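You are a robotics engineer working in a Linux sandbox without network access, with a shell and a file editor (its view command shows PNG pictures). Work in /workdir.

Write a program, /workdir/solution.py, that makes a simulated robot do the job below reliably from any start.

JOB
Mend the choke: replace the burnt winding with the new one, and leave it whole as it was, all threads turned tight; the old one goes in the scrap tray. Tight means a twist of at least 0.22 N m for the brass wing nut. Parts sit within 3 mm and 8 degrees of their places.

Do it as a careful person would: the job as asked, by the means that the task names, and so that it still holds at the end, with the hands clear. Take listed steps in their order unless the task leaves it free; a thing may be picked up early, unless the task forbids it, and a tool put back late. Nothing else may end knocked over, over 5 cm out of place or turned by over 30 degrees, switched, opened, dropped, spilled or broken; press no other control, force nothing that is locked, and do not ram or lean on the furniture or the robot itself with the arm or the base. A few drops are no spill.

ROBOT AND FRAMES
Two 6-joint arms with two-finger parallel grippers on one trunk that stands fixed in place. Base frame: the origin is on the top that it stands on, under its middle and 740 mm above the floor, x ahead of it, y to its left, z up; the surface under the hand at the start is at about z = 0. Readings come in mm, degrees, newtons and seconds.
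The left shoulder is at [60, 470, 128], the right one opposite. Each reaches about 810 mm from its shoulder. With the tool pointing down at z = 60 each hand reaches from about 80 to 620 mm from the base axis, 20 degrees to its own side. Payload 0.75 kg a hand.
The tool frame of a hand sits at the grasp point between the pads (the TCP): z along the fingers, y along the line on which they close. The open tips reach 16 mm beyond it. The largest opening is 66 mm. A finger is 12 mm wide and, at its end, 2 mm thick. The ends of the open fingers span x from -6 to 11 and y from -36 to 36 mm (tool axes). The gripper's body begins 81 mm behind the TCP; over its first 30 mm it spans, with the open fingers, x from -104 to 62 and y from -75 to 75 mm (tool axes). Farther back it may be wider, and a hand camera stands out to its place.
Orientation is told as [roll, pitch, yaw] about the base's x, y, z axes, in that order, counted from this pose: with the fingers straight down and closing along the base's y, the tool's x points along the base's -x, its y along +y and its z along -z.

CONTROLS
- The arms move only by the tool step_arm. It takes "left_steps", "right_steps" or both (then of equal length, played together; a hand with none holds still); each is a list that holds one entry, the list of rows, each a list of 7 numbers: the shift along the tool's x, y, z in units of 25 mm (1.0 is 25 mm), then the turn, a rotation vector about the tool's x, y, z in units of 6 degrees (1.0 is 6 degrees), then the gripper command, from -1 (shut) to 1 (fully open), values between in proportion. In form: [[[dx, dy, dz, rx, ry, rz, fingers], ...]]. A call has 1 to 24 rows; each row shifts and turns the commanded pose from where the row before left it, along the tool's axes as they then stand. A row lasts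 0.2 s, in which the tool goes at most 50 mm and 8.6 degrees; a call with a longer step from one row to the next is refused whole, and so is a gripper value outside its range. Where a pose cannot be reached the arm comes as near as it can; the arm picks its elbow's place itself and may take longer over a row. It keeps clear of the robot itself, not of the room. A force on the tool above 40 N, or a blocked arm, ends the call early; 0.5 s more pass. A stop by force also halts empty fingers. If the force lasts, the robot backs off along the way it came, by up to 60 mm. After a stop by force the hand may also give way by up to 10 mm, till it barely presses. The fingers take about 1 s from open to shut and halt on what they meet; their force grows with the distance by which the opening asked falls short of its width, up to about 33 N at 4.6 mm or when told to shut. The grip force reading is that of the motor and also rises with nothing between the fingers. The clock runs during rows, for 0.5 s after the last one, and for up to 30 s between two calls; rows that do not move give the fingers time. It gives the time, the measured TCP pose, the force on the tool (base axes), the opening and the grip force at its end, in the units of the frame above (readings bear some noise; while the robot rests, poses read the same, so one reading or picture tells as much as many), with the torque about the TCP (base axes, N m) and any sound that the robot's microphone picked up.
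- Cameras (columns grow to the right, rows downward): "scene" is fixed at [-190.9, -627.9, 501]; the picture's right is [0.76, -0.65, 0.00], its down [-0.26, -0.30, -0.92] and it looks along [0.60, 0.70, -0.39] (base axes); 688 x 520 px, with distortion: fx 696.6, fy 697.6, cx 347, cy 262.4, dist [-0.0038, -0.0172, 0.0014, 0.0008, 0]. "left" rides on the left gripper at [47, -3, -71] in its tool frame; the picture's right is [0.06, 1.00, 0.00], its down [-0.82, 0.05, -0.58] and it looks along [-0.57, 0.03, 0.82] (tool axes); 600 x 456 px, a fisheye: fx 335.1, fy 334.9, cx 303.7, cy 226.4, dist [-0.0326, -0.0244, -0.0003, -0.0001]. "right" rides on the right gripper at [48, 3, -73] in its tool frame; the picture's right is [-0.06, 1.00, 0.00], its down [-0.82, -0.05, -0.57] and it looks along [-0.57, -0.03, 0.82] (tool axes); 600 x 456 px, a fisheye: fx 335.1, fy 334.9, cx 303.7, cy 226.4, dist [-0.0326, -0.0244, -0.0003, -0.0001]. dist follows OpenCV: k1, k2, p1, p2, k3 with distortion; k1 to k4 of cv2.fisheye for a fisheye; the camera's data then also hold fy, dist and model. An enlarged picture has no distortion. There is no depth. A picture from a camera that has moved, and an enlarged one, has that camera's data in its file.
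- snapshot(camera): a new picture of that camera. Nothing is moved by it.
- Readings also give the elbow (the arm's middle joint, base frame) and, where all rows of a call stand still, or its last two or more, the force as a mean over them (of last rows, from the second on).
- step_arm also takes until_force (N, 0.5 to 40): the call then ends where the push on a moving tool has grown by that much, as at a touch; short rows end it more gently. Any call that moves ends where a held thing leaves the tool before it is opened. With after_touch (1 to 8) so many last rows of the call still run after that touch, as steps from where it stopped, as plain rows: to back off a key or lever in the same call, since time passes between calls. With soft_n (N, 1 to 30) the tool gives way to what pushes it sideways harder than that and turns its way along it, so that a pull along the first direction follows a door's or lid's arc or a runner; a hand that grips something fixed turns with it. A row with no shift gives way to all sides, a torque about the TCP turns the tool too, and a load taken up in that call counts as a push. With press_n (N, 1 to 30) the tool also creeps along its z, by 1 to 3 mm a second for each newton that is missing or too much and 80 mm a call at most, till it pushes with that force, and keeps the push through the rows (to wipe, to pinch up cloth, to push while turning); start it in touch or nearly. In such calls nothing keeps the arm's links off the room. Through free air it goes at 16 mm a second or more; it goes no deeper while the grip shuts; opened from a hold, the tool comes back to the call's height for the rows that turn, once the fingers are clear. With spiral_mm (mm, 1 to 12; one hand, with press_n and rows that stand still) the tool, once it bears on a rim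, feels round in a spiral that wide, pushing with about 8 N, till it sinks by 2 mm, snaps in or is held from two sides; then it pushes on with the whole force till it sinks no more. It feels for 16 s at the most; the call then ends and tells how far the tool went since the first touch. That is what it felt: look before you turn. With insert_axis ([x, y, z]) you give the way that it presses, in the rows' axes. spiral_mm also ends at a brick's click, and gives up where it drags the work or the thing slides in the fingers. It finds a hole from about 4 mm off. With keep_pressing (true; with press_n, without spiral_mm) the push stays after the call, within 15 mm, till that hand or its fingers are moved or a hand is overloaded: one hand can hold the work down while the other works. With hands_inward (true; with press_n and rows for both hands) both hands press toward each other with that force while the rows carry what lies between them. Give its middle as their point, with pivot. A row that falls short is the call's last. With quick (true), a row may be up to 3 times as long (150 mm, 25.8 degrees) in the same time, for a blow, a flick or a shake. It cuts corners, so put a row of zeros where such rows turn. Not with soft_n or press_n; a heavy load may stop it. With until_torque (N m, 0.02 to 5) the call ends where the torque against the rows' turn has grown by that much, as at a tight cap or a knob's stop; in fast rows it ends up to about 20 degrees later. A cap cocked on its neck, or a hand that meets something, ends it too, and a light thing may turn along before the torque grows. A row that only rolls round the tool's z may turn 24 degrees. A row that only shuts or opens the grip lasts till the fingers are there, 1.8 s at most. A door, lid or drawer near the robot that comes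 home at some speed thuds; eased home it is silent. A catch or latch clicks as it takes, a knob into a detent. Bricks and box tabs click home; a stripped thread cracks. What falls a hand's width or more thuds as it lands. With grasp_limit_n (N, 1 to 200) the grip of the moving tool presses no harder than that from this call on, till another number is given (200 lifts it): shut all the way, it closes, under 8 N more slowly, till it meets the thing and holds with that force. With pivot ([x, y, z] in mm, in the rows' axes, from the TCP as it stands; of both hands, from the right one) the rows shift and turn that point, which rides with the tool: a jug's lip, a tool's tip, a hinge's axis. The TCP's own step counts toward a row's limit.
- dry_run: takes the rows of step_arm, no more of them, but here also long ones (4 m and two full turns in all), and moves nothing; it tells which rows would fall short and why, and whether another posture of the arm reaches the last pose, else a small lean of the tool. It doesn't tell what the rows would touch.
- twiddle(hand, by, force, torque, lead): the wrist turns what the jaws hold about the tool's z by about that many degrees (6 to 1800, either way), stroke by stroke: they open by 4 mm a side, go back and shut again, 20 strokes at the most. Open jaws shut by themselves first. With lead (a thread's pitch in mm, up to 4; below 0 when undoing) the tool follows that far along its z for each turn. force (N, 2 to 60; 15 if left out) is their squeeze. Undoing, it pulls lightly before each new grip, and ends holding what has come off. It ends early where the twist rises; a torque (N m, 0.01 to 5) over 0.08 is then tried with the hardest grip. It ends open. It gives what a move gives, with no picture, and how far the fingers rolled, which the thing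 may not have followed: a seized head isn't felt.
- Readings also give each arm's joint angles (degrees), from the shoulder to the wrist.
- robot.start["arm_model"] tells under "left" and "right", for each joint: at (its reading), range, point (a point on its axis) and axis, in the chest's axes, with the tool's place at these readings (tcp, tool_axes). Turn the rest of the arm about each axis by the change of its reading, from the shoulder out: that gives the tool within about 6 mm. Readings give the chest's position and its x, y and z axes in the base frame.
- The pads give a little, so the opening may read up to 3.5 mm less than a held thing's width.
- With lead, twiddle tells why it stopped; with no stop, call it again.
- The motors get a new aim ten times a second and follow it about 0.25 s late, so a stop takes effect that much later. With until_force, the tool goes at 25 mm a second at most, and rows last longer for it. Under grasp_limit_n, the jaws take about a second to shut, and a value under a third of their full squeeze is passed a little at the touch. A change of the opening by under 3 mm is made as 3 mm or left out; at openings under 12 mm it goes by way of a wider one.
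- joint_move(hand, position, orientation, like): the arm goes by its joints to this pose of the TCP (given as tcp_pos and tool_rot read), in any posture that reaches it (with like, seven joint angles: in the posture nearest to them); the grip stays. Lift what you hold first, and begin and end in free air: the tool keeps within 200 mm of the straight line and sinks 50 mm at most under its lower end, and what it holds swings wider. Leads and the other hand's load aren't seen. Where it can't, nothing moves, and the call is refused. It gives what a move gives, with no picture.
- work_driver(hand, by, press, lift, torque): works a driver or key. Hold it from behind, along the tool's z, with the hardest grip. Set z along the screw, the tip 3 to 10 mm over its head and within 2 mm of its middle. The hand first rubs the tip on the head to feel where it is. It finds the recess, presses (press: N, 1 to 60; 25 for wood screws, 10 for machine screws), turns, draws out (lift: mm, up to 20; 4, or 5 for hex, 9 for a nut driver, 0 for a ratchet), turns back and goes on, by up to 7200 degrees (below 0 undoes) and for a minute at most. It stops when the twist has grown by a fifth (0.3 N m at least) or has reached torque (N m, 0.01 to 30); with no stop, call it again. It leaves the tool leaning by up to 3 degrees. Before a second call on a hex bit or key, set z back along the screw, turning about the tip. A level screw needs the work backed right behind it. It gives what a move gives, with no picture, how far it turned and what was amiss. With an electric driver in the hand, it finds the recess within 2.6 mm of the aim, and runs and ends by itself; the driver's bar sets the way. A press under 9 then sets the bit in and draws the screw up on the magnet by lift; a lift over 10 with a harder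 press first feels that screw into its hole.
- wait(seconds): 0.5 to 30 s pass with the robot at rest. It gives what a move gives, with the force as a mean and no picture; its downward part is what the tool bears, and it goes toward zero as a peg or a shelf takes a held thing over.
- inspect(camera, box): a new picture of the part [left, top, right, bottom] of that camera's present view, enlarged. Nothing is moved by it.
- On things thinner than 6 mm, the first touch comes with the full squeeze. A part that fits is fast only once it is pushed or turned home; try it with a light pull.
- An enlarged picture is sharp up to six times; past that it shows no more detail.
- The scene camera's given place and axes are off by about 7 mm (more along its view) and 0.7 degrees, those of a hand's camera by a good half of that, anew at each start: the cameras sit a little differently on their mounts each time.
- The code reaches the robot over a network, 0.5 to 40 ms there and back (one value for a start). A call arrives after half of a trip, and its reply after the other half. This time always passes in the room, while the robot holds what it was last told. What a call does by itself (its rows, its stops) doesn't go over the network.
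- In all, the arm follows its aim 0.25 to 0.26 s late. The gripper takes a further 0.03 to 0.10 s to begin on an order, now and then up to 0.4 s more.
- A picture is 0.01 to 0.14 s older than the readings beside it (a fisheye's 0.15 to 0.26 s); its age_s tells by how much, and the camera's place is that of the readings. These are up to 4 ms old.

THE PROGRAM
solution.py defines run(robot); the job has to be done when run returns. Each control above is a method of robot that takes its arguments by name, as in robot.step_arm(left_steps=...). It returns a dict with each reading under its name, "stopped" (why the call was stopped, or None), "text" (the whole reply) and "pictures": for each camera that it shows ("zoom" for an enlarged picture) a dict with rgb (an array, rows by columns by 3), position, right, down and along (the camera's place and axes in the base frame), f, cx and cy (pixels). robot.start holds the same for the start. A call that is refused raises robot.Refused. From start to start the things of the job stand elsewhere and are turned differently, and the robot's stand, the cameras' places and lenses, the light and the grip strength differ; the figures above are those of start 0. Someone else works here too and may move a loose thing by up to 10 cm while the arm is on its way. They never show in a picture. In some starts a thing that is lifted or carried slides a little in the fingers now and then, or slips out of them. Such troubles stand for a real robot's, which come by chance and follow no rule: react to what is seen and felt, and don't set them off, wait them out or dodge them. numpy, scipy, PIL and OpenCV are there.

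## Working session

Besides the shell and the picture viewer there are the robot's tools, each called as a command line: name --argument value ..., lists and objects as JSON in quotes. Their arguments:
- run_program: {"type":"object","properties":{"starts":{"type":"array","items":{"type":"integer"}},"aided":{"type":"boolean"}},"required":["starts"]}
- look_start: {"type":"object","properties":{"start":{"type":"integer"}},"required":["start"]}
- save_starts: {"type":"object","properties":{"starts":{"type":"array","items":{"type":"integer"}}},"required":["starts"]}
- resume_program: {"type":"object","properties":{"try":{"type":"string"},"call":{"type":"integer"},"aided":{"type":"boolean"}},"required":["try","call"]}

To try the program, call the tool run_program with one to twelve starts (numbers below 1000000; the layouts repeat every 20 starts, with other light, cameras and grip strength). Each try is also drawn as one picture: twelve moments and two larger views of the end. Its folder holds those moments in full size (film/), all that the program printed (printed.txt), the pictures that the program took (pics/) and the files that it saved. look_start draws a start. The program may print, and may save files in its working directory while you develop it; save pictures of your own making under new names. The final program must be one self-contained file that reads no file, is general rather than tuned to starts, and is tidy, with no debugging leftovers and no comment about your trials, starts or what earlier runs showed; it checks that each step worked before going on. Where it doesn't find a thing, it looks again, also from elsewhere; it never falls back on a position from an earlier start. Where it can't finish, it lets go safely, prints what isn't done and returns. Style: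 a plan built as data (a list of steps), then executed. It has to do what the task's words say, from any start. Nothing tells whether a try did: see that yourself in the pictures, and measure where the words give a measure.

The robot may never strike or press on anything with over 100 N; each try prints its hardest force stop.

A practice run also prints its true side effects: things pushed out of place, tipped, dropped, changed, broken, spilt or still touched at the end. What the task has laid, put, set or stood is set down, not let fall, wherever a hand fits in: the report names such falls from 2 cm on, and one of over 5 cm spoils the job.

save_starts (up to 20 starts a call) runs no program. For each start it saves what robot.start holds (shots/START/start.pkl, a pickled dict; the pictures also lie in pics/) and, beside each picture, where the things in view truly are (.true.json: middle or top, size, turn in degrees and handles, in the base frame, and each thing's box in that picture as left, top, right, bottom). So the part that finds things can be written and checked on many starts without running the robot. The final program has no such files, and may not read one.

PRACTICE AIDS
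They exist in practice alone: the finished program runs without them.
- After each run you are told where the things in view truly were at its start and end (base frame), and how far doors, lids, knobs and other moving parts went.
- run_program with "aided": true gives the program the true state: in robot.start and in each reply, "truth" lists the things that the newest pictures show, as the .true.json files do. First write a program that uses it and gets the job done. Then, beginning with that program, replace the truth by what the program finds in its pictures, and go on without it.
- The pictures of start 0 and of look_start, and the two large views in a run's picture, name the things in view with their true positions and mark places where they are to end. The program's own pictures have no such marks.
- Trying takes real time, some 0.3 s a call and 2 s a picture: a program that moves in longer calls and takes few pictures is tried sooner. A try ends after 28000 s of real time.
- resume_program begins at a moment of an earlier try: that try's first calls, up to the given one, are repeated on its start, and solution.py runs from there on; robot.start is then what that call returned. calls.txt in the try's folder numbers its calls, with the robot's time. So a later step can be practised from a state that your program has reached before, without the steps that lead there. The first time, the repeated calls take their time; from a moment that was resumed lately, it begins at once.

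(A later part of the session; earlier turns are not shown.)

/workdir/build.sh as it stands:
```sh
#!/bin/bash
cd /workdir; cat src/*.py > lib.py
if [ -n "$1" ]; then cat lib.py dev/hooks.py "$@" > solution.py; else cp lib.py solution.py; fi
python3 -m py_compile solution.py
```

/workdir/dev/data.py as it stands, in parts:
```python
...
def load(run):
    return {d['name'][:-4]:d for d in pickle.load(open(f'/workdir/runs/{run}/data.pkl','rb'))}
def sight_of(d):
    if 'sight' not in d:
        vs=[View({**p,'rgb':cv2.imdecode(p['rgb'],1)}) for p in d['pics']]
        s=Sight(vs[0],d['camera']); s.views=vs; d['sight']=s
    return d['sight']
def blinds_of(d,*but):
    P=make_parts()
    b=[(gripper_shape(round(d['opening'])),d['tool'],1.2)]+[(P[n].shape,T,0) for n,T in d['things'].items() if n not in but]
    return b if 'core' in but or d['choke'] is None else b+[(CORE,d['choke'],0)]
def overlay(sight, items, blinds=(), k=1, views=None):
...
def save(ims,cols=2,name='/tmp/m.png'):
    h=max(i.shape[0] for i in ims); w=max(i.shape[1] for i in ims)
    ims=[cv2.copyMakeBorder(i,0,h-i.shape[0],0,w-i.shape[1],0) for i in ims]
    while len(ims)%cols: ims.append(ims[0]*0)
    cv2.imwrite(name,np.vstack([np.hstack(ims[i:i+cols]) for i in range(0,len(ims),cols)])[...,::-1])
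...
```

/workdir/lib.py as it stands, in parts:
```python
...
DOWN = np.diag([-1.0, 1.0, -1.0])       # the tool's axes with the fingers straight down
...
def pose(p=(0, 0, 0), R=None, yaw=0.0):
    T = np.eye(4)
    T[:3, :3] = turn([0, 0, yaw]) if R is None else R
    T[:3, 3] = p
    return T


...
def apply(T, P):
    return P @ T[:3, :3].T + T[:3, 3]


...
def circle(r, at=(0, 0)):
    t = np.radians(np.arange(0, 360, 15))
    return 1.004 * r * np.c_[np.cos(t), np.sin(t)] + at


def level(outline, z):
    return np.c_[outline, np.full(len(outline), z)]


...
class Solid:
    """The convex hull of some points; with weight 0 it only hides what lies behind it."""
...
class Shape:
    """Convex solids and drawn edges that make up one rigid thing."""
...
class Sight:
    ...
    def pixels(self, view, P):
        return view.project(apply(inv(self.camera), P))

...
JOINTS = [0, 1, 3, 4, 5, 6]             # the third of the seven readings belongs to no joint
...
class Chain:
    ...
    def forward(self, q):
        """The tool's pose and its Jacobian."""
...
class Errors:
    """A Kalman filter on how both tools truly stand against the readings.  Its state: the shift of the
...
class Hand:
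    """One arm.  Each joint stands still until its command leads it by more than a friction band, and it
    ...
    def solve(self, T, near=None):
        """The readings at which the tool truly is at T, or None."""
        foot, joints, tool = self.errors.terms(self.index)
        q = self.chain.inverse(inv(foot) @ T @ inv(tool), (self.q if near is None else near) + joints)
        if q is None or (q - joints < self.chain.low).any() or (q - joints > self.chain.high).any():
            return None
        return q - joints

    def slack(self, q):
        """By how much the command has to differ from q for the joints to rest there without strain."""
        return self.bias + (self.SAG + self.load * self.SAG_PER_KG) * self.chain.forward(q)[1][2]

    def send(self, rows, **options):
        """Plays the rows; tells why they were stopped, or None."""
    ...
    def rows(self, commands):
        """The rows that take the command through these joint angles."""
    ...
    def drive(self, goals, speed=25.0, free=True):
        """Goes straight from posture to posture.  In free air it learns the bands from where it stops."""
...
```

View /tmp/m.png

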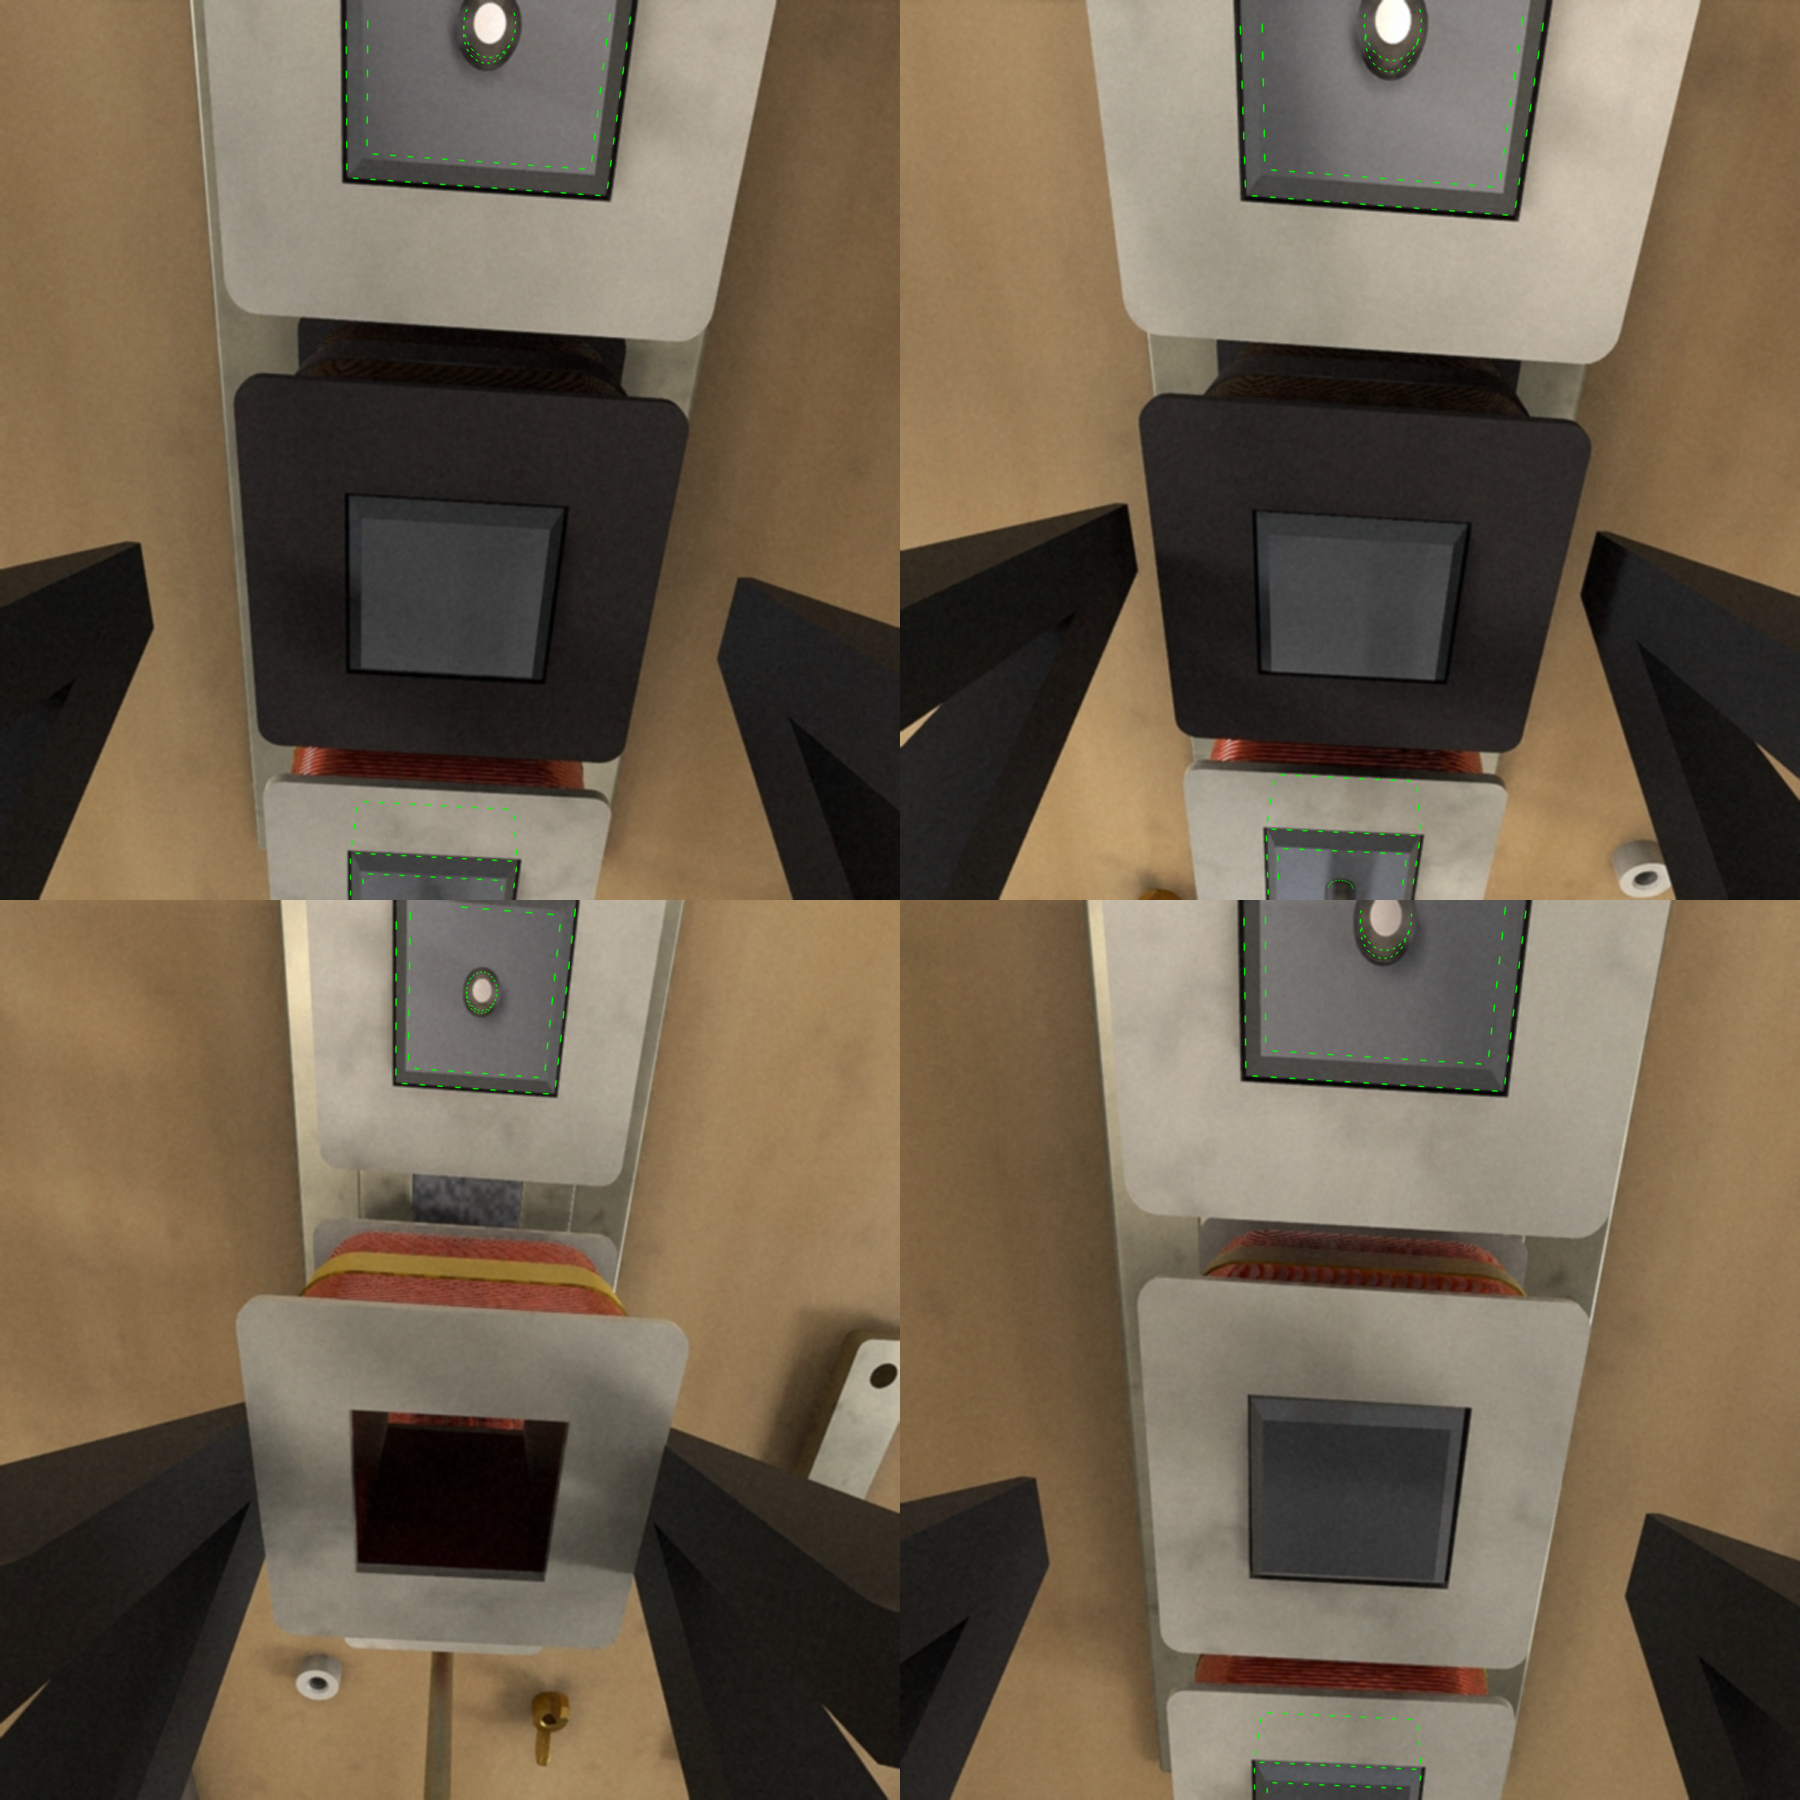

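```bash
cd /workdir && cat > /tmp/s3.py <<'E'
import sys; sys.path.insert(0,'/workdir/dev')
from data import *
D=load('008_start3')
ims=[]
def pins(r,h): return Shape([Solid(np.vstack([level(circle(r,(s*52,0)),74),level(circle(r,(s*52,0)),74+h-1.3),level(circle(r-1.2,(s*52,0)),74+h)])) for s in(-1,1)])
for n in (55,56,72):
  for h in (6,8,10):
    d=D['o%03d'%n]; s=sight_of(d)
    im=overlay(s,[(pins(2.5,h),d['choke'])],blinds_of(d,'core'),8,s.views[:1])
    us=[s.pixels(s.views[0],apply(d['choke'],np.array([x,0,78.]))) for x in(-52,52)]; u=(max(us,key=lambda u:u[1])*8).astype(int)
    ims.append(im[u[1]-150:u[1]+150,u[0]-150:u[0]+150])
save(ims,3)
E
python3 /tmp/s3.py; grep '   drive r' runs/008_start3/log.txt | cut -c10-230 | awk 'NR%3==0' | head -60
```

```text
r t=14 mv [21.9  2.2 -3.1] miss [-0.99  0.25  0.89 -0.11 -0.08 -0.07] dq [ 0.16 -0.02 -0.13 -0.12  0.19  0.23] bias [-0.07 -0.2   0.01  0.1  -0.08 -0.08] band [0.13 1.04 0.37 0.17 0.18 0.12] F [-7.6, -9.7, -5.7] 
r t=227 mv [  0.7   2.2 -23.4] miss [-0.04 -1.08 -7.86 -0.87  0.41 -0.07] dq [-0.    0.6   0.4  -0.17 -0.05  0.04] bias [-0.02 -0.61  0.07  0.15 -0.23  0.01] band [0.13 1.04 0.31 0.17 0.17 0.1 ] F [-5.5, -7.5, -5.6] 
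r t=231 mv [-0.1 -0.2 -3.9] miss [ 0.15  0.73  0.76  0.15 -0.21  0.29] dq [ 0.06 -0.01 -0.13 -0.08 -0.09 -0.25] bias [-0.03 -0.68  0.15  0.21 -0.13 -0.04] band [0.13 1.05 0.38 0.17 0.17 0.11] F [0.1, -0.5, -1.2] 
r t=243 mv [-0.2 -0.4 -4.4] miss [-0.13  0.73  4.41  0.33 -0.07  0.07] dq [ 0.01  0.02 -0.88  0.13  0.55 -0.02] bias [-0.05 -0.68  0.57  0.18 -0.47 -0.03] band [0.12 1.05 0.25 0.14 0.25 0.11] F [-5.1, -4.6, -2.6] 
r t=247 mv [ 0.1 -0.8 -2.2] miss [-0.53 -0.17 -4.59 -0.15  0.28  0.09] dq [-0.02  0.01  0.88  0.14 -0.6  -0.12] bias [-0.05 -0.68  0.64  0.01 -0.42 -0.03] band [0.12 1.05 0.3  0.2  0.26 0.11] F [9.6, 12.3, 4.3] 
r t=266 mv [ 0.5 -0.7  2.3] miss [ 0.14  0.02  4.67  0.3  -0.21 -0.08] dq [-0.01 -0.23 -0.47  0.    0.34  0.09] bias [-0.01 -0.57  0.9   0.04 -0.66  0.01] band [0.13 1.13 0.16 0.19 0.11 0.15] F [0.7, 1.3, 1.6] 
r t=270 mv [ 0.4 -0.4  2.7] miss [-0.89  0.5  -0.56 -0.06  0.15 -0.02] dq [ 0.07  0.13 -0.12  0.09  0.13  0.12] bias [-0.08 -0.75  0.77  0.06 -0.55 -0.13] band [0.15 1.15 0.17 0.2  0.11 0.17] F [-4.6, -5.7, -2.2] 
r t=282 mv [0.6 1.  1.1] miss [-0.82 -0.59 -0.69 -0.17  0.24  0.25] dq [ 0.   -0.02  0.17  0.09  0.13 -0.23] bias [-0.09 -0.79  0.29  0.13 -0.25  0.02] band [0.15 1.15 0.12 0.2  0.08 0.17] F [1.4, 3.4, 0.9] 
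r t=290 mv [0.  0.  4.5] miss [ 0.08  0.09 -4.42 -0.33  0.24 -0.03] dq [-0.    0.37  0.16  0.   -0.13  0.02] bias [-0.09 -0.76  0.26  0.15 -0.34  0.03] band [0.15 1.17 0.13 0.18 0.09 0.17] F [0.8, 1.5, 0.0] 
r t=303 mv [0.  0.  4.5] miss [ 0.03  0.11 -4.45 -0.35  0.33  0.01] dq [-0.02  0.48 -0.02  0.07  0.02 -0.02] bias [-0.1  -0.81  0.26  0.14 -0.29  0.03] band [0.15 1.17 0.13 0.19 0.09 0.17] F [-0.6, -1.7, -0.4] 
r t=324 mv [0.1 0.  4.5] miss [ 0.05  0.03 -4.44 -0.28  0.19 -0.09] dq [-0.    0.23  0.44 -0.   -0.33  0.08] bias [-0.1  -0.89  0.42  0.11 -0.35  0.  ] band [0.15 1.18 0.17 0.19 0.1  0.18] F [-6.8, -8.8, -6.8] 
r t=342 mv [-0.8 -0.7 -6.6] miss [ 0.28 -0.44  2.6   0.18 -0.25  0.02] dq [-0.01 -0.35  0.14 -0.1  -0.07 -0.05] bias [-0.1  -0.7   0.35  0.06 -0.3  -0.03] band [0.15 1.16 0.16 0.18 0.09 0.16] F [-6.4, -8.8, -5.0] 
r t=355 mv [-0.9 -0.5 -2.1] miss [ 0.11 -0.62 -0.65 -0.08 -0.06 -0.18] dq [-0.01 -0.19  0.47 -0.09 -0.26  0.14] bias [-0.1  -0.62  0.29  0.04 -0.34 -0.04] band [0.15 1.14 0.07 0.17 0.05 0.16] F [9.6, 13.8, 4.1] 
r t=368 mv [ 0.7 -0.3  8.5] miss [ 0.55 -0.38  1.04  0.11 -0.08 -0.01] dq [-0.07 -0.14  0.06 -0.   -0.05 -0.06] bias [-0.12 -0.69 -0.12  0.06 -0.02 -0.06] band [0.13 1.16 0.06 0.17 0.06 0.17] F [-5.1, -6.7, -4.2] 
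r t=376 mv [ 0.3  1.  -4.4] miss [-0.08 -0.68  5.36  0.13 -0.22  0.03] dq [ 0.   -0.18 -0.71 -0.1   0.66 -0.02] bias [-0.12 -0.69 -0.12  0.06 -0.02 -0.06] band [0.13 1.16 0.06 0.17 0.06 0.17] F [-2.8, -3.8, -2.3] 
r t=385 mv [-2.4  0.7 -2.7] miss [-0.33  0.24  2.22  0.06 -0.25  0.06] dq [ 0.13 -0.3   0.03 -0.19  0.08  0.15] bias [-0.22 -0.32 -0.02  0.23 -0.08 -0.12] band [0.13 1.17 0.06 0.17 0.06 0.17] F [-1.0, -0.6, -0.8] 
r t=403 mv [58.3 76.9 96.9] miss [ 2.69 -0.36 -2.84 -0.25  0.27 -0.09] dq [-0.28  0.94 -1.2   0.08  0.63 -0.15] bias [-0.09 -0.75  0.38  0.13 -0.29  0.01] band [0.13 1.18 0.07 0.19 0.06 0.17] F [2.1, 1.5, -1.3] 
r t=408 mv [-0.6  1.1 -1.7] miss [ 0.65 -1.25 -0.43 -0.18  0.08 -0.06] dq [-0.12 -0.01  0.11 -0.04  0.11 -0.05] bias [-0.07 -0.77  0.59 -0.   -0.45  0.09] band [0.11 1.18 0.09 0.19 0.05 0.18] F [-2.4, -5.2, -2.8] 
r t=413 mv [-0.1  0.4  4.1] miss [-0.43 -1.11 -0.63 -0.31  0.08 -0.03] dq [ 0.01 -0.06  0.23 -0.12  0.13  0.03] bias [-0.05 -0.72  0.37  0.07 -0.42  0.07] band [0.12 1.19 0.07 0.19 0.05 0.18] F [-3.3, -5.5, -3.4] 
r t=417 mv [0.  0.7 1.2] miss [-0.02  0.34  0.25  0.07 -0.01  0.05] dq [ 0.01  0.02 -0.09  0.03  0.01 -0.03] bias [-0.01 -0.72  0.37  0.01 -0.39  0.07] band [0.12 1.2  0.05 0.19 0.05 0.18] F [-5.3, -5.4, -3.5] 
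r t=429 mv [ -0.6  -0.8 -17.3] miss [ 0.99  1.32  2.86  0.3  -0.27  0.18] dq [ 0.02 -0.   -0.54  0.02  0.15 -0.16] bias [-0.   -0.72  0.52 -0.02 -0.44 -0.01] band [0.12 1.2  0.05 0.19 0.05 0.17] F [10.8, 11.4, 5.7] 
r t=557 mv [ -17.8  343.1 -165. ] miss [-1.84 -2.83 -2.59 -0.67  0.09 -0.01] dq [ 0.14 -0.11  0.69 -0.18  0.05  0.19] bias [-0.02 -0.52  0.15 -0.02 -0.17  0.03] band [0.12 1.21 0.05 0.19 0.05 0.17] F [-2.9, -6.2, -2.4] 
r t=562 mv [-0.6 -0.8 -1.6] miss [ 0.62  0.25  0.16 -0.02  0.01 -0.08] dq [-0.05  0.11 -0.23  0.    0.14  0.03] bias [-0.03 -0.57  0.26  0.14 -0.29  0.09] band [0.12 1.17 0.1  0.2  0.05 0.17] F [-4.5, -8.1, -2.0] 
r t=568 mv [-0.2 -1.8 -0.2] miss [ 0.32 -0.38 -0.71 -0.2  -0.13  0.05] dq [ 0.03  0.1  -0.04 -0.21  0.07  0.04] bias [-0.03 -0.75  0.52  0.2  -0.3   0.11] band [0.12 1.2  0.13 0.15 0.05 0.17] F [-0.4, -1.6, -2.5] 
r t=575 mv [0.8 1.4 1.2] miss [-0.87 -1.63 -1.09 -0.22  0.2  -0.07] dq [-0.02 -0.13  0.45  0.1  -0.04  0.03] bias [-0.03 -0.75  0.52  0.2  -0.3   0.11] band [0.12 1.2  0.13 0.15 0.05 0.17] F [0.3, 1.4, -4.4] 
r t=579 mv [0.9 1.5 0.9] miss [-0.79 -1.24  0.09 -0.18  0.1  -0.03] dq [ 0.02 -0.17  0.28  0.03  0.09  0.05] bias [-0.03 -0.75  0.52  0.2  -0.3   0.11] band [0.12 1.2  0.13 0.15 0.05 0.17] F [2.7, 6.3, -2.3] 
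r t=591 mv [  1.1   0.1 -15.3] miss [ 0.8  -0.44  1.1  -0.02 -0.05  0.02] dq [-0.08 -0.03 -0.18 -0.05  0.18 -0.07] bias [-0.08 -0.33  0.11 -0.   -0.12 -0.12] band [0.12 1.2  0.13 0.16 0.05 0.16] F [5.2, 3.2, -2.4] 
r t=749 mv [ 200.5  273.9 -200.8] miss [-0.71  0.41  0.28 -0.27  0.15  0.11] dq [ 0.11  0.35 -0.74 -0.08  0.68  0.03] bias [-0.01 -0.23  0.44  0.03 -0.3   0.05] band [0.12 1.19 0.14 0.15 0.06 0.16] F [-11.2, -11.2, -1.7] 
r t=754 mv [0.9 1.  6.7] miss [ 0.31 -0.12  2.24  0.14 -0.14  0.09] dq [-0.03 -0.27  0.1   0.   -0.03 -0.12] bias [-0.06 -0.79  0.38  0.05 -0.24  0.12] band [0.11 1.19 0.06 0.15 0.05 0.15] F [-0.2, -0.9, -1.7] 
r t=761 mv [-0. -0. 14.] miss [-0.52 -0.7  -3.26 -0.2   0.39 -0.08] dq [-0.06  0.31  0.04  0.13  0.07  0.02] bias [-0.08 -0.83  0.72  0.06 -0.49 -0.07] band [0.12 1.18 0.11 0.16 0.09 0.16] F [8.8, 8.5, 0.1] 
r t=769 mv [-0.1 -0.4  1.3] miss [ 0.27 -0.06 -0.29  0.01 -0.08 -0.3 ] dq [-0.01 -0.09  0.22 -0.06 -0.2   0.28] bias [-0.07 -0.9   0.59  0.02 -0.32 -0.12] band [0.12 1.19 0.11 0.16 0.09 0.16] F [8.7, 12.8, 4.5] 
r t=777 mv [ 1.4 -0.  23.6] miss [-0.61 -0.02  3.75  0.34 -0.1   0.22] dq [ 0.01 -0.38 -0.02  0.12  0.07 -0.19] bias [-0.07 -0.9   0.59  0.02 -0.32 -0.12] band [0.12 1.19 0.11 0.16 0.09 0.16] F [-9.7, -11.8, -5.9] 
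r t=781 mv [0.8 0.1 3.1] miss [ 0.01  0.13 -1.13 -0.04  0.01 -0.14] dq [ 0.01  0.    0.21 -0.02 -0.19  0.14] bias [-0.07 -0.92  0.26 -0.02 -0.15 -0.05] band [0.12 1.19 0.14 0.16 0.12 0.09] F [9.8, 14.7, 5.8] 
r t=787 mv [  0.    0.2 -10.9] miss [-0.87 -0.41  2.9   0.25 -0.17  0.15] dq [ 0.05 -0.61  0.57  0.01 -0.25 -0.11] bias [-0.07 -0.92  0.17 -0.02 -0.08 -0.17] band [0.12 1.19 0.18 0.16 0.15 0.13] F [-4.6, -4.8, -5.2] 
r t=798 mv [ -57.6  -74.2 -107.4] miss [-0.93 -0.76  3.88  0.29 -0.3   0.13] dq [ 0.08 -0.76  0.44 -0.09 -0.1  -0.02] bias [-0.1  -0.53  0.11 -0.   -0.13 -0.16] band [0.12 1.23 0.16 0.15 0.14 0.13] F [-3.6, -4.1, -1.7] 
r t=804 mv [1.3 1.5 0.8] miss [ 0.44  0.56 -1.19 -0.03  0.01  0.06] dq [-0.    0.25 -0.17 -0.01 -0.04 -0.06] bias [-0.1  -0.37 -0.22  0.05 -0.08 -0.  ] band [0.12 1.23 0.18 0.15 0.13 0.14] F [0.0, 0.7, -1.7] 
r t=814 mv [ 56.   74.2 116.9] miss [ 1.   -0.42  6.83  0.56 -0.35 -0.09] dq [-0.13 -0.3  -0.78  0.05  0.42 -0.  ] bias [-0.05 -0.31  0.18  0.05 -0.38 -0.06] band [0.12 1.23 0.22 0.15 0.13 0.13] F [-5.7, -9.8, -4.6] 
r t=819 mv [ 0.   0.6 -1. ] miss [-0.4  -0.52  8.49  0.41 -0.39  0.13] dq [ 0.03 -0.36 -0.99 -0.08  0.8  -0.08] bias [ 0.02 -0.37  0.82  0.11 -0.77  0.1 ] band [0.12 1.23 0.13 0.17 0.05 0.13] F [-10.9, -15.5, -6.3] 
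r t=823 mv [ 0.2 -0.4  5.1] miss [-1.16  0.56 -0.32  0.1   0.09  0.31] dq [ 0.09 -0.17  0.38  0.13 -0.23 -0.2 ] bias [-0.06 -0.5   0.25  0.06 -0.36 -0.01] band [0.15 1.25 0.17 0.14 0.11 0.16] F [-5.6, -7.3, -5.7] 
r t=828 mv [ 0.1 -0.4 -4.4] miss [ 0.41  0.84  2.45  0.34 -0.14  0.04] dq [-0.01  0.09 -0.64  0.08  0.19 -0.02] bias [-0.06 -0.66  0.66  0.05 -0.51 -0.01] band [0.15 1.27 0.11 0.17 0.07 0.16] F [2.1, 4.0, 1.4] 
r t=832 mv [-0.1  0.3  3.6] miss [ 0.37  0.1   0.07  0.05 -0.08 -0.02] dq [-0.01 -0.   -0.01 -0.04 -0.08 -0.  ] bias [-0.06 -0.67  0.15  0.13 -0.18 -0.01] band [0.15 1.27 0.13 0.16 0.11 0.16] F [-7.1, -9.0, -5.3] 
r t=840 mv [-0.1 -0.2 23.1] miss [-0.54 -0.53  1.74  0.02  0.08 -0.06] dq [-0.02 -0.1  -0.15  0.09  0.28  0.08] bias [-0.06 -0.64  0.19  0.11 -0.25 -0.01] band [0.15 1.28 0.13 0.16 0.11 0.16] F [-7.2, -8.9, -6.2] 
r t=858 mv [-0.4 -0.1 -4.9] miss [ 0.49  0.34  6.85  0.28 -0.3   0.3 ] dq [ 0.01  0.09 -1.49 -0.08  1.01 -0.25] bias [-0.04 -0.72  0.97  0.1  -0.79  0.03] band [0.15 1.25 0.15 0.15 0.13 0.16] F [-9.4, -13.9, -5.7] 
r t=862 mv [0.3 0.6 2.7] miss [-0.69 -0.47 -3.86 -0.2   0.26  0.37] dq [-0.   -0.04  0.83  0.08 -0.45 -0.38] bias [-0.04 -0.73  0.46  0.06 -0.57  0.11] band [0.15 1.25 0.23 0.15 0.2  0.14] F [-2.4, -1.1, -1.5] 
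r t=874 mv [-0.7  0.1 -3.8] miss [ 0.43  1.27  0.    0.26 -0.12  0.03] dq [ 0.02  0.13 -0.23  0.06 -0.17 -0.01] bias [ 0.04 -0.72  0.36  0.05 -0.43  0.25] band [0.16 1.26 0.31 0.15 0.2  0.17] F [-2.3, -3.9, -2.4] 
r t=895 mv [ 0.4 -0.3  1. ] miss [-0.19 -0.26 -0.75 -0.13 -0.07 -0.19] dq [ 0.05 -0.08  0.3  -0.13 -0.16  0.21] bias [ 0.04 -0.62  0.38  0.08 -0.44  0.16] band [0.16 1.26 0.38 0.16 0.13 0.19] F [3.4, 5.2, 1.6] 
r t=932 mv [-0.1  0.3  3.5] miss [-0.6   0.19 -4.76 -0.2   0.21  0.11] dq [ 0.04  0.1   0.73  0.05 -0.55 -0.09] bias [ 0.01 -0.69  0.39  0.1  -0.38  0.12] band [0.17 1.28 0.48 0.14 0.23 0.2 ] F [-2.9, -5.1, -3.3] 
r t=944 mv [0.3 0.6 2.1] miss [-0.11 -0.81 -0.66 -0.03  0.12 -0.14] dq [-0.07 -0.2   0.5   0.08 -0.21  0.07] bias [ 0.04 -0.56  0.46  0.08 -0.42  0.02] band [0.16 1.31 0.57 0.12 0.23 0.17] F [6.2, 8.1, 3.2] 
r t=964 mv [-0.   1.  -0.4] miss [ 0.31  0.28  1.24  0.2  -0.07 -0.02] dq [-0.03 -0.06 -0.12  0.06 -0.02 -0.01] bias [ 0.05 -0.49  0.41  0.09 -0.32  0.04] band [0.17 1.32 0.59 0.11 0.23 0.16] F [-0.9, 0.1, -1.4] 
r t=976 mv [1.1 0.9 3.1] miss [-0.55  0.63  0.64  0.1  -0.06  0.09] dq [ 0.08 -0.05 -0.02  0.01 -0.04 -0.01] bias [ 0.05 -0.63  0.31  0.08 -0.25  0.04] band [0.17 1.3  0.59 0.1  0.22 0.16] F [8.6, 13.3, 4.4] 
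r t=989 mv [0.7 0.9 2.4] miss [ 0.17  0.27  1.83  0.17 -0.08 -0.02] dq [-0.01 -0.05 -0.26  0.04  0.13  0.01] bias [ 0.05 -0.51  0.06  0.07 -0.16  0.02] band [0.17 1.28 0.5  0.1  0.13 0.16] F [-2.6, -3.5, -1.4] 
r t=1030 mv [-104.5 -312.7   74.3] miss [ 5.05 -5.24  6.22  1.47 -1.1   1.01] dq [-2.18 -0.74 -0.55  0.68 -0.26 -3.18] bias [ 0.96  0.5  -0.3  -0.36  0.55  0.9 ] band [0.16 1.26 0.54 0.1  0.11 0.15] F [-1.3, -2.4, -0.9] 
```

View /tmp/m.png

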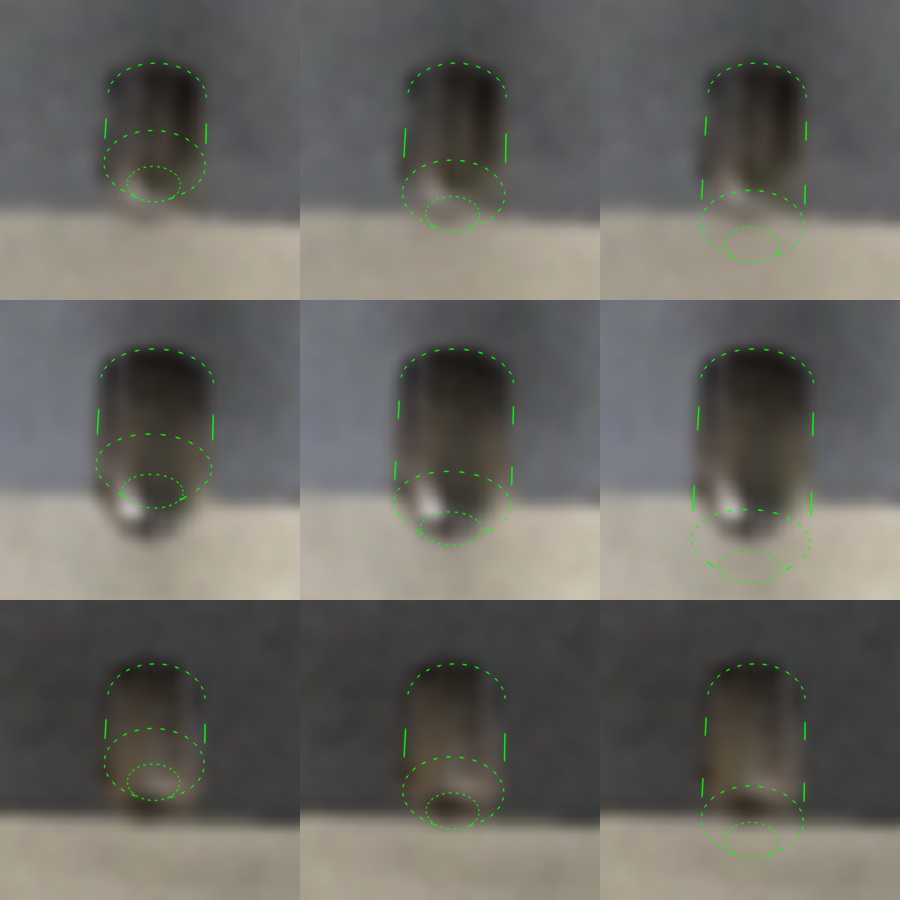

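```bash
cd /workdir && cat > dev/t4.py <<'E'
def run(robot):
    E=Errors(); H=[Hand(robot,n,E) for n in('left','right')]
    rng=np.random.default_rng(1); out=[]
    def rec(h,tag,qc):
        out.append(dict(hand=h.name,tag=tag,qc=qc.copy(),q=h.q.copy(),raw=np.array(h.reply[h.name+'_joint angles'])[JOINTS],told=h.told,F=np.array(h.reply[h.name+'_force']),M=h.torque.copy(),J=h.chain.forward(h.q)[1],t=h.reply['t'],stopped=h.reply['stopped']))
    for h in H: h.drive([h.solve(pose([260,330*h.side,240],DOWN))],free=False)
    for h in H:
        for k,(a,d,z) in enumerate(((40,300,200),(50,440,200),(76,440,80),(76,550,135),(76,550,162),(76,570,80),(76,500,140))):
            p=np.array([60+d*math.cos(math.radians(a)),h.side*(470-d*math.sin(math.radians(a))),z]); 
            q0=h.solve(pose(p,DOWN)); up=h.solve(pose([p[0],p[1],max(z,165) if d<560 else z],DOWN))
            h.drive([q0],free=False); base=q0+h.slack(q0); rec(h,(k,'in'),base)
            amp=np.array([.5,1.8,1.3,.6,.7,.6])
            for i in range(18):
                qc=base+amp*rng.uniform(-1,1,6)*(1 if i%3 else .3)
                h.send(h.rows([qc]*3)); rec(h,(k,i),qc)
        h.drive([h.solve(pose([260,330*h.side,240],DOWN))],free=False)
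    pickle.dump(out,open('arm.pkl','wb'))
E
./build.sh dev/t4.py
```

```text
(no output)
```

run_program --starts '[3,4,6,7]'

```text
start 3: the program ran to its end; ended at 341 s after 270 calls; force stops 0; side effects: none; picture: runs/009_start3/film.png
truly, at the start (base frame, mm): winding middle [370.0, 122.0, 49.0], turned -90.0 degrees; winding middle [472.0, 128.0, 23.0], turned 161.0 degrees; winding middle [370.0, 18.0, 49.0], turned -90.0 degrees; laminated iron yoke middle [370.0, 70.0, 85.0], turned -90.0 degrees; clamp bar middle [370.0, 70.0, 101.0], turned -90.0 degrees; white insulating bush middle [370.0, 156.0, 109.0], turned -90.0 degrees; white insulating bush middle [370.0, -16.0, 109.0], turned -90.0 degrees; brass wing nut middle [370.0, 156.0, 124.0], turned -90.0 degrees; brass wing nut middle [370.0, -16.0, 124.0], turned -90.0 degrees; burnt winding middle [370.0, 70.0, 49.0], turned -90.0 degrees; scrap tray top [430.0, -200.0, 4.0], turned -90.0 degrees; scrap tray middle [430.0, -200.0, 16.0], turned -90.0 degrees; choke core middle [370.0, 70.0, 64.0], turned -90.0 degrees
truly, at the end (base frame, mm): winding middle [370.0, 122.0, 49.0], turned -90.0 degrees; winding middle [472.0, 128.0, 23.0], turned 161.0 degrees; winding middle [370.0, 18.0, 49.0], turned -90.0 degrees; laminated iron yoke middle [370.0, 70.0, 85.0], turned -90.0 degrees; clamp bar middle [370.0, 70.0, 101.0], turned -90.0 degrees; white insulating bush middle [370.0, 156.0, 109.0], turned -90.0 degrees; white insulating bush middle [370.0, -16.0, 109.0], turned -90.0 degrees; brass wing nut middle [370.0, 156.0, 124.0], turned -90.0 degrees; brass wing nut middle [370.0, -16.0, 124.0], turned -90.0 degrees; burnt winding middle [370.0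, 70.0, 49.0], turned -90.0 degrees; scrap tray top [430.0, -200.0, 4.0], turned -90.0 degrees; scrap tray middle [430.0, -200.0, 16.0], turned -90.0 degrees; choke core middle [370.0, 70.0, 64.0], turned -90.0 degrees

start 4: the program ran to its end; ended at 337 s after 270 calls; force stops 0; side effects: none; picture: runs/009_start4/film.png
truly, at the start (base frame, mm): winding middle [370.0, 122.0, 49.0], turned -90.0 degrees; winding middle [477.0, 216.0, 23.0], turned -171.0 degrees; winding middle [370.0, 18.0, 49.0], turned -90.0 degrees; laminated iron yoke middle [370.0, 70.0, 85.0], turned -90.0 degrees; clamp bar middle [370.0, 70.0, 101.0], turned -90.0 degrees; white insulating bush middle [370.0, 156.0, 109.0], turned -90.0 degrees; white insulating bush middle [370.0, -16.0, 109.0], turned -90.0 degrees; brass wing nut middle [370.0, 156.0, 124.0], turned -90.0 degrees; brass wing nut middle [370.0, -16.0, 124.0], turned -90.0 degrees; burnt winding middle [370.0, 70.0, 49.0], turned -90.0 degrees; scrap tray top [430.0, -200.0, 4.0], turned -90.0 degrees; choke core middle [370.0, 70.0, 64.0], turned -90.0 degrees; scrap tray middle [430.0, -200.0, 16.0], turned -90.0 degrees
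truly, at the end (base frame, mm): winding middle [370.0, 122.0, 49.0], turned -90.0 degrees; winding middle [477.0, 216.0, 23.0], turned -171.0 degrees; winding middle [370.0, 18.0, 49.0], turned -90.0 degrees; laminated iron yoke middle [370.0, 70.0, 85.0], turned -90.0 degrees; clamp bar middle [370.0, 70.0, 101.0], turned -90.0 degrees; white insulating bush middle [370.0, 156.0, 109.0], turned -90.0 degrees; white insulating bush middle [370.0, -16.0, 109.0], turned -90.0 degrees; brass wing nut middle [370.0, 156.0, 124.0], turned -90.0 degrees; brass wing nut middle [370.0, -16.0, 124.0], turned -90.0 degrees; burnt winding middle [370.0, 70.0, 49.0], turned -90.0 degrees; scrap tray top [430.0, -200.0, 4.0], turned -90.0 degrees; scrap tray middle [430.0, -200.0, 16.0], turned -90.0 degrees; choke core middle [370.0, 70.0, 64.0], turned -90.0 degrees

start 6: the program ran to its end; ended at 338 s after 270 calls; force stops 0; side effects: none; picture: runs/009_start6/film.png
truly, at the start (base frame, mm): winding middle [370.0, 122.0, 49.0], turned -90.0 degrees; winding middle [495.0, 266.0, 23.0], turned -100.0 degrees; winding middle [370.0, 18.0, 49.0], turned -90.0 degrees; laminated iron yoke middle [370.0, 70.0, 85.0], turned -90.0 degrees; clamp bar middle [370.0, 70.0, 101.0], turned -90.0 degrees; white insulating bush middle [370.0, 156.0, 109.0], turned -90.0 degrees; white insulating bush middle [370.0, -16.0, 109.0], turned -90.0 degrees; brass wing nut middle [370.0, 156.0, 124.0], turned -90.0 degrees; brass wing nut middle [370.0, -16.0, 124.0], turned -90.0 degrees; burnt winding middle [370.0, 70.0, 49.0], turned -90.0 degrees; scrap tray top [430.0, -200.0, 4.0], turned -90.0 degrees; choke core middle [370.0, 70.0, 64.0],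 turned -90.0 degrees; scrap tray middle [430.0, -200.0, 16.0], turned -90.0 degrees
truly, at the end (base frame, mm): winding middle [370.0, 122.0, 49.0], turned -90.0 degrees; winding middle [495.0, 266.0, 23.0], turned -100.0 degrees; winding middle [370.0, 18.0, 49.0], turned -90.0 degrees; laminated iron yoke middle [370.0, 70.0, 85.0], turned -90.0 degrees; clamp bar middle [370.0, 70.0, 101.0], turned -90.0 degrees; white insulating bush middle [370.0, 156.0, 109.0], turned -90.0 degrees; white insulating bush middle [370.0, -16.0, 109.0], turned -90.0 degrees; brass wing nut middle [370.0, 156.0, 124.0], turned -90.0 degrees; brass wing nut middle [370.0, -16.0, 124.0], turned -90.0 degrees; burnt winding middle [370.0, 70.0, 49.0], turned -90.0 degrees; scrap tray top [430.0, -200.0, 4.0], turned -90.0 degrees; scrap tray middle [430.0, -200.0, 16.0], turned -90.0 degrees; choke core middle [370.0, 70.0, 64.0], turned -90.0 degrees

start 7: the program ran to its end; ended at 336 s after 270 calls; force stops 0; side effects: none; picture: runs/009_start7/film.png
truly, at the start (base frame, mm): winding middle [370.0, 122.0, 49.0], turned -90.0 degrees; winding middle [411.0, 247.0, 23.0], turned -162.0 degrees; winding middle [370.0, 18.0, 49.0], turned -90.0 degrees; laminated iron yoke middle [370.0, 70.0, 85.0], turned -90.0 degrees; clamp bar middle [370.0, 70.0, 101.0], turned -90.0 degrees; white insulating bush middle [370.0, 156.0, 109.0], turned -90.0 degrees; white insulating bush middle [370.0, -16.0, 109.0], turned -90.0 degrees; brass wing nut middle [370.0, 156.0, 124.0], turned -90.0 degrees; brass wing nut middle [370.0, -16.0, 124.0], turned -90.0 degrees; burnt winding middle [370.0, 70.0, 49.0], turned -90.0 degrees; scrap tray top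 [430.0, -200.0, 4.0], turned -90.0 degrees; choke core middle [370.0, 70.0, 64.0], turned -90.0 degrees; scrap tray middle [430.0, -200.0, 16.0], turned -90.0 degrees
truly, at the end (base frame, mm): winding middle [370.0, 122.0, 49.0], turned -90.0 degrees; winding middle [411.0, 247.0, 23.0], turned -162.0 degrees; winding middle [370.0, 18.0, 49.0], turned -90.0 degrees; laminated iron yoke middle [370.0, 70.0, 85.0], turned -90.0 degrees; clamp bar middle [370.0, 70.0, 101.0], turned -90.0 degrees; white insulating bush middle [370.0, 156.0, 109.0], turned -90.0 degrees; white insulating bush middle [370.0, -16.0, 109.0], turned -90.0 degrees; brass wing nut middle [370.0, 156.0, 124.0], turned -90.0 degrees; brass wing nut middle [370.0, -16.0, 124.0], turned -90.0 degrees; burnt winding middle [370.0, 70.0, 49.0], turned -90.0 degrees; scrap tray top [430.0, -200.0, 4.0], turned -90.0 degrees; scrap tray middle [430.0, -200.0, 16.0], turned -90.0 degrees; choke core middle [370.0, 70.0, 64.0], turned -90.0 degrees
```

```bash
ls /workdir/runs
```

```text
002_start8
003_start3
004_start3
005_start0
005_start12
005_start3
006_start3
007_start3
008_start3
009_start3
009_start4
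009_start6
009_start7
```

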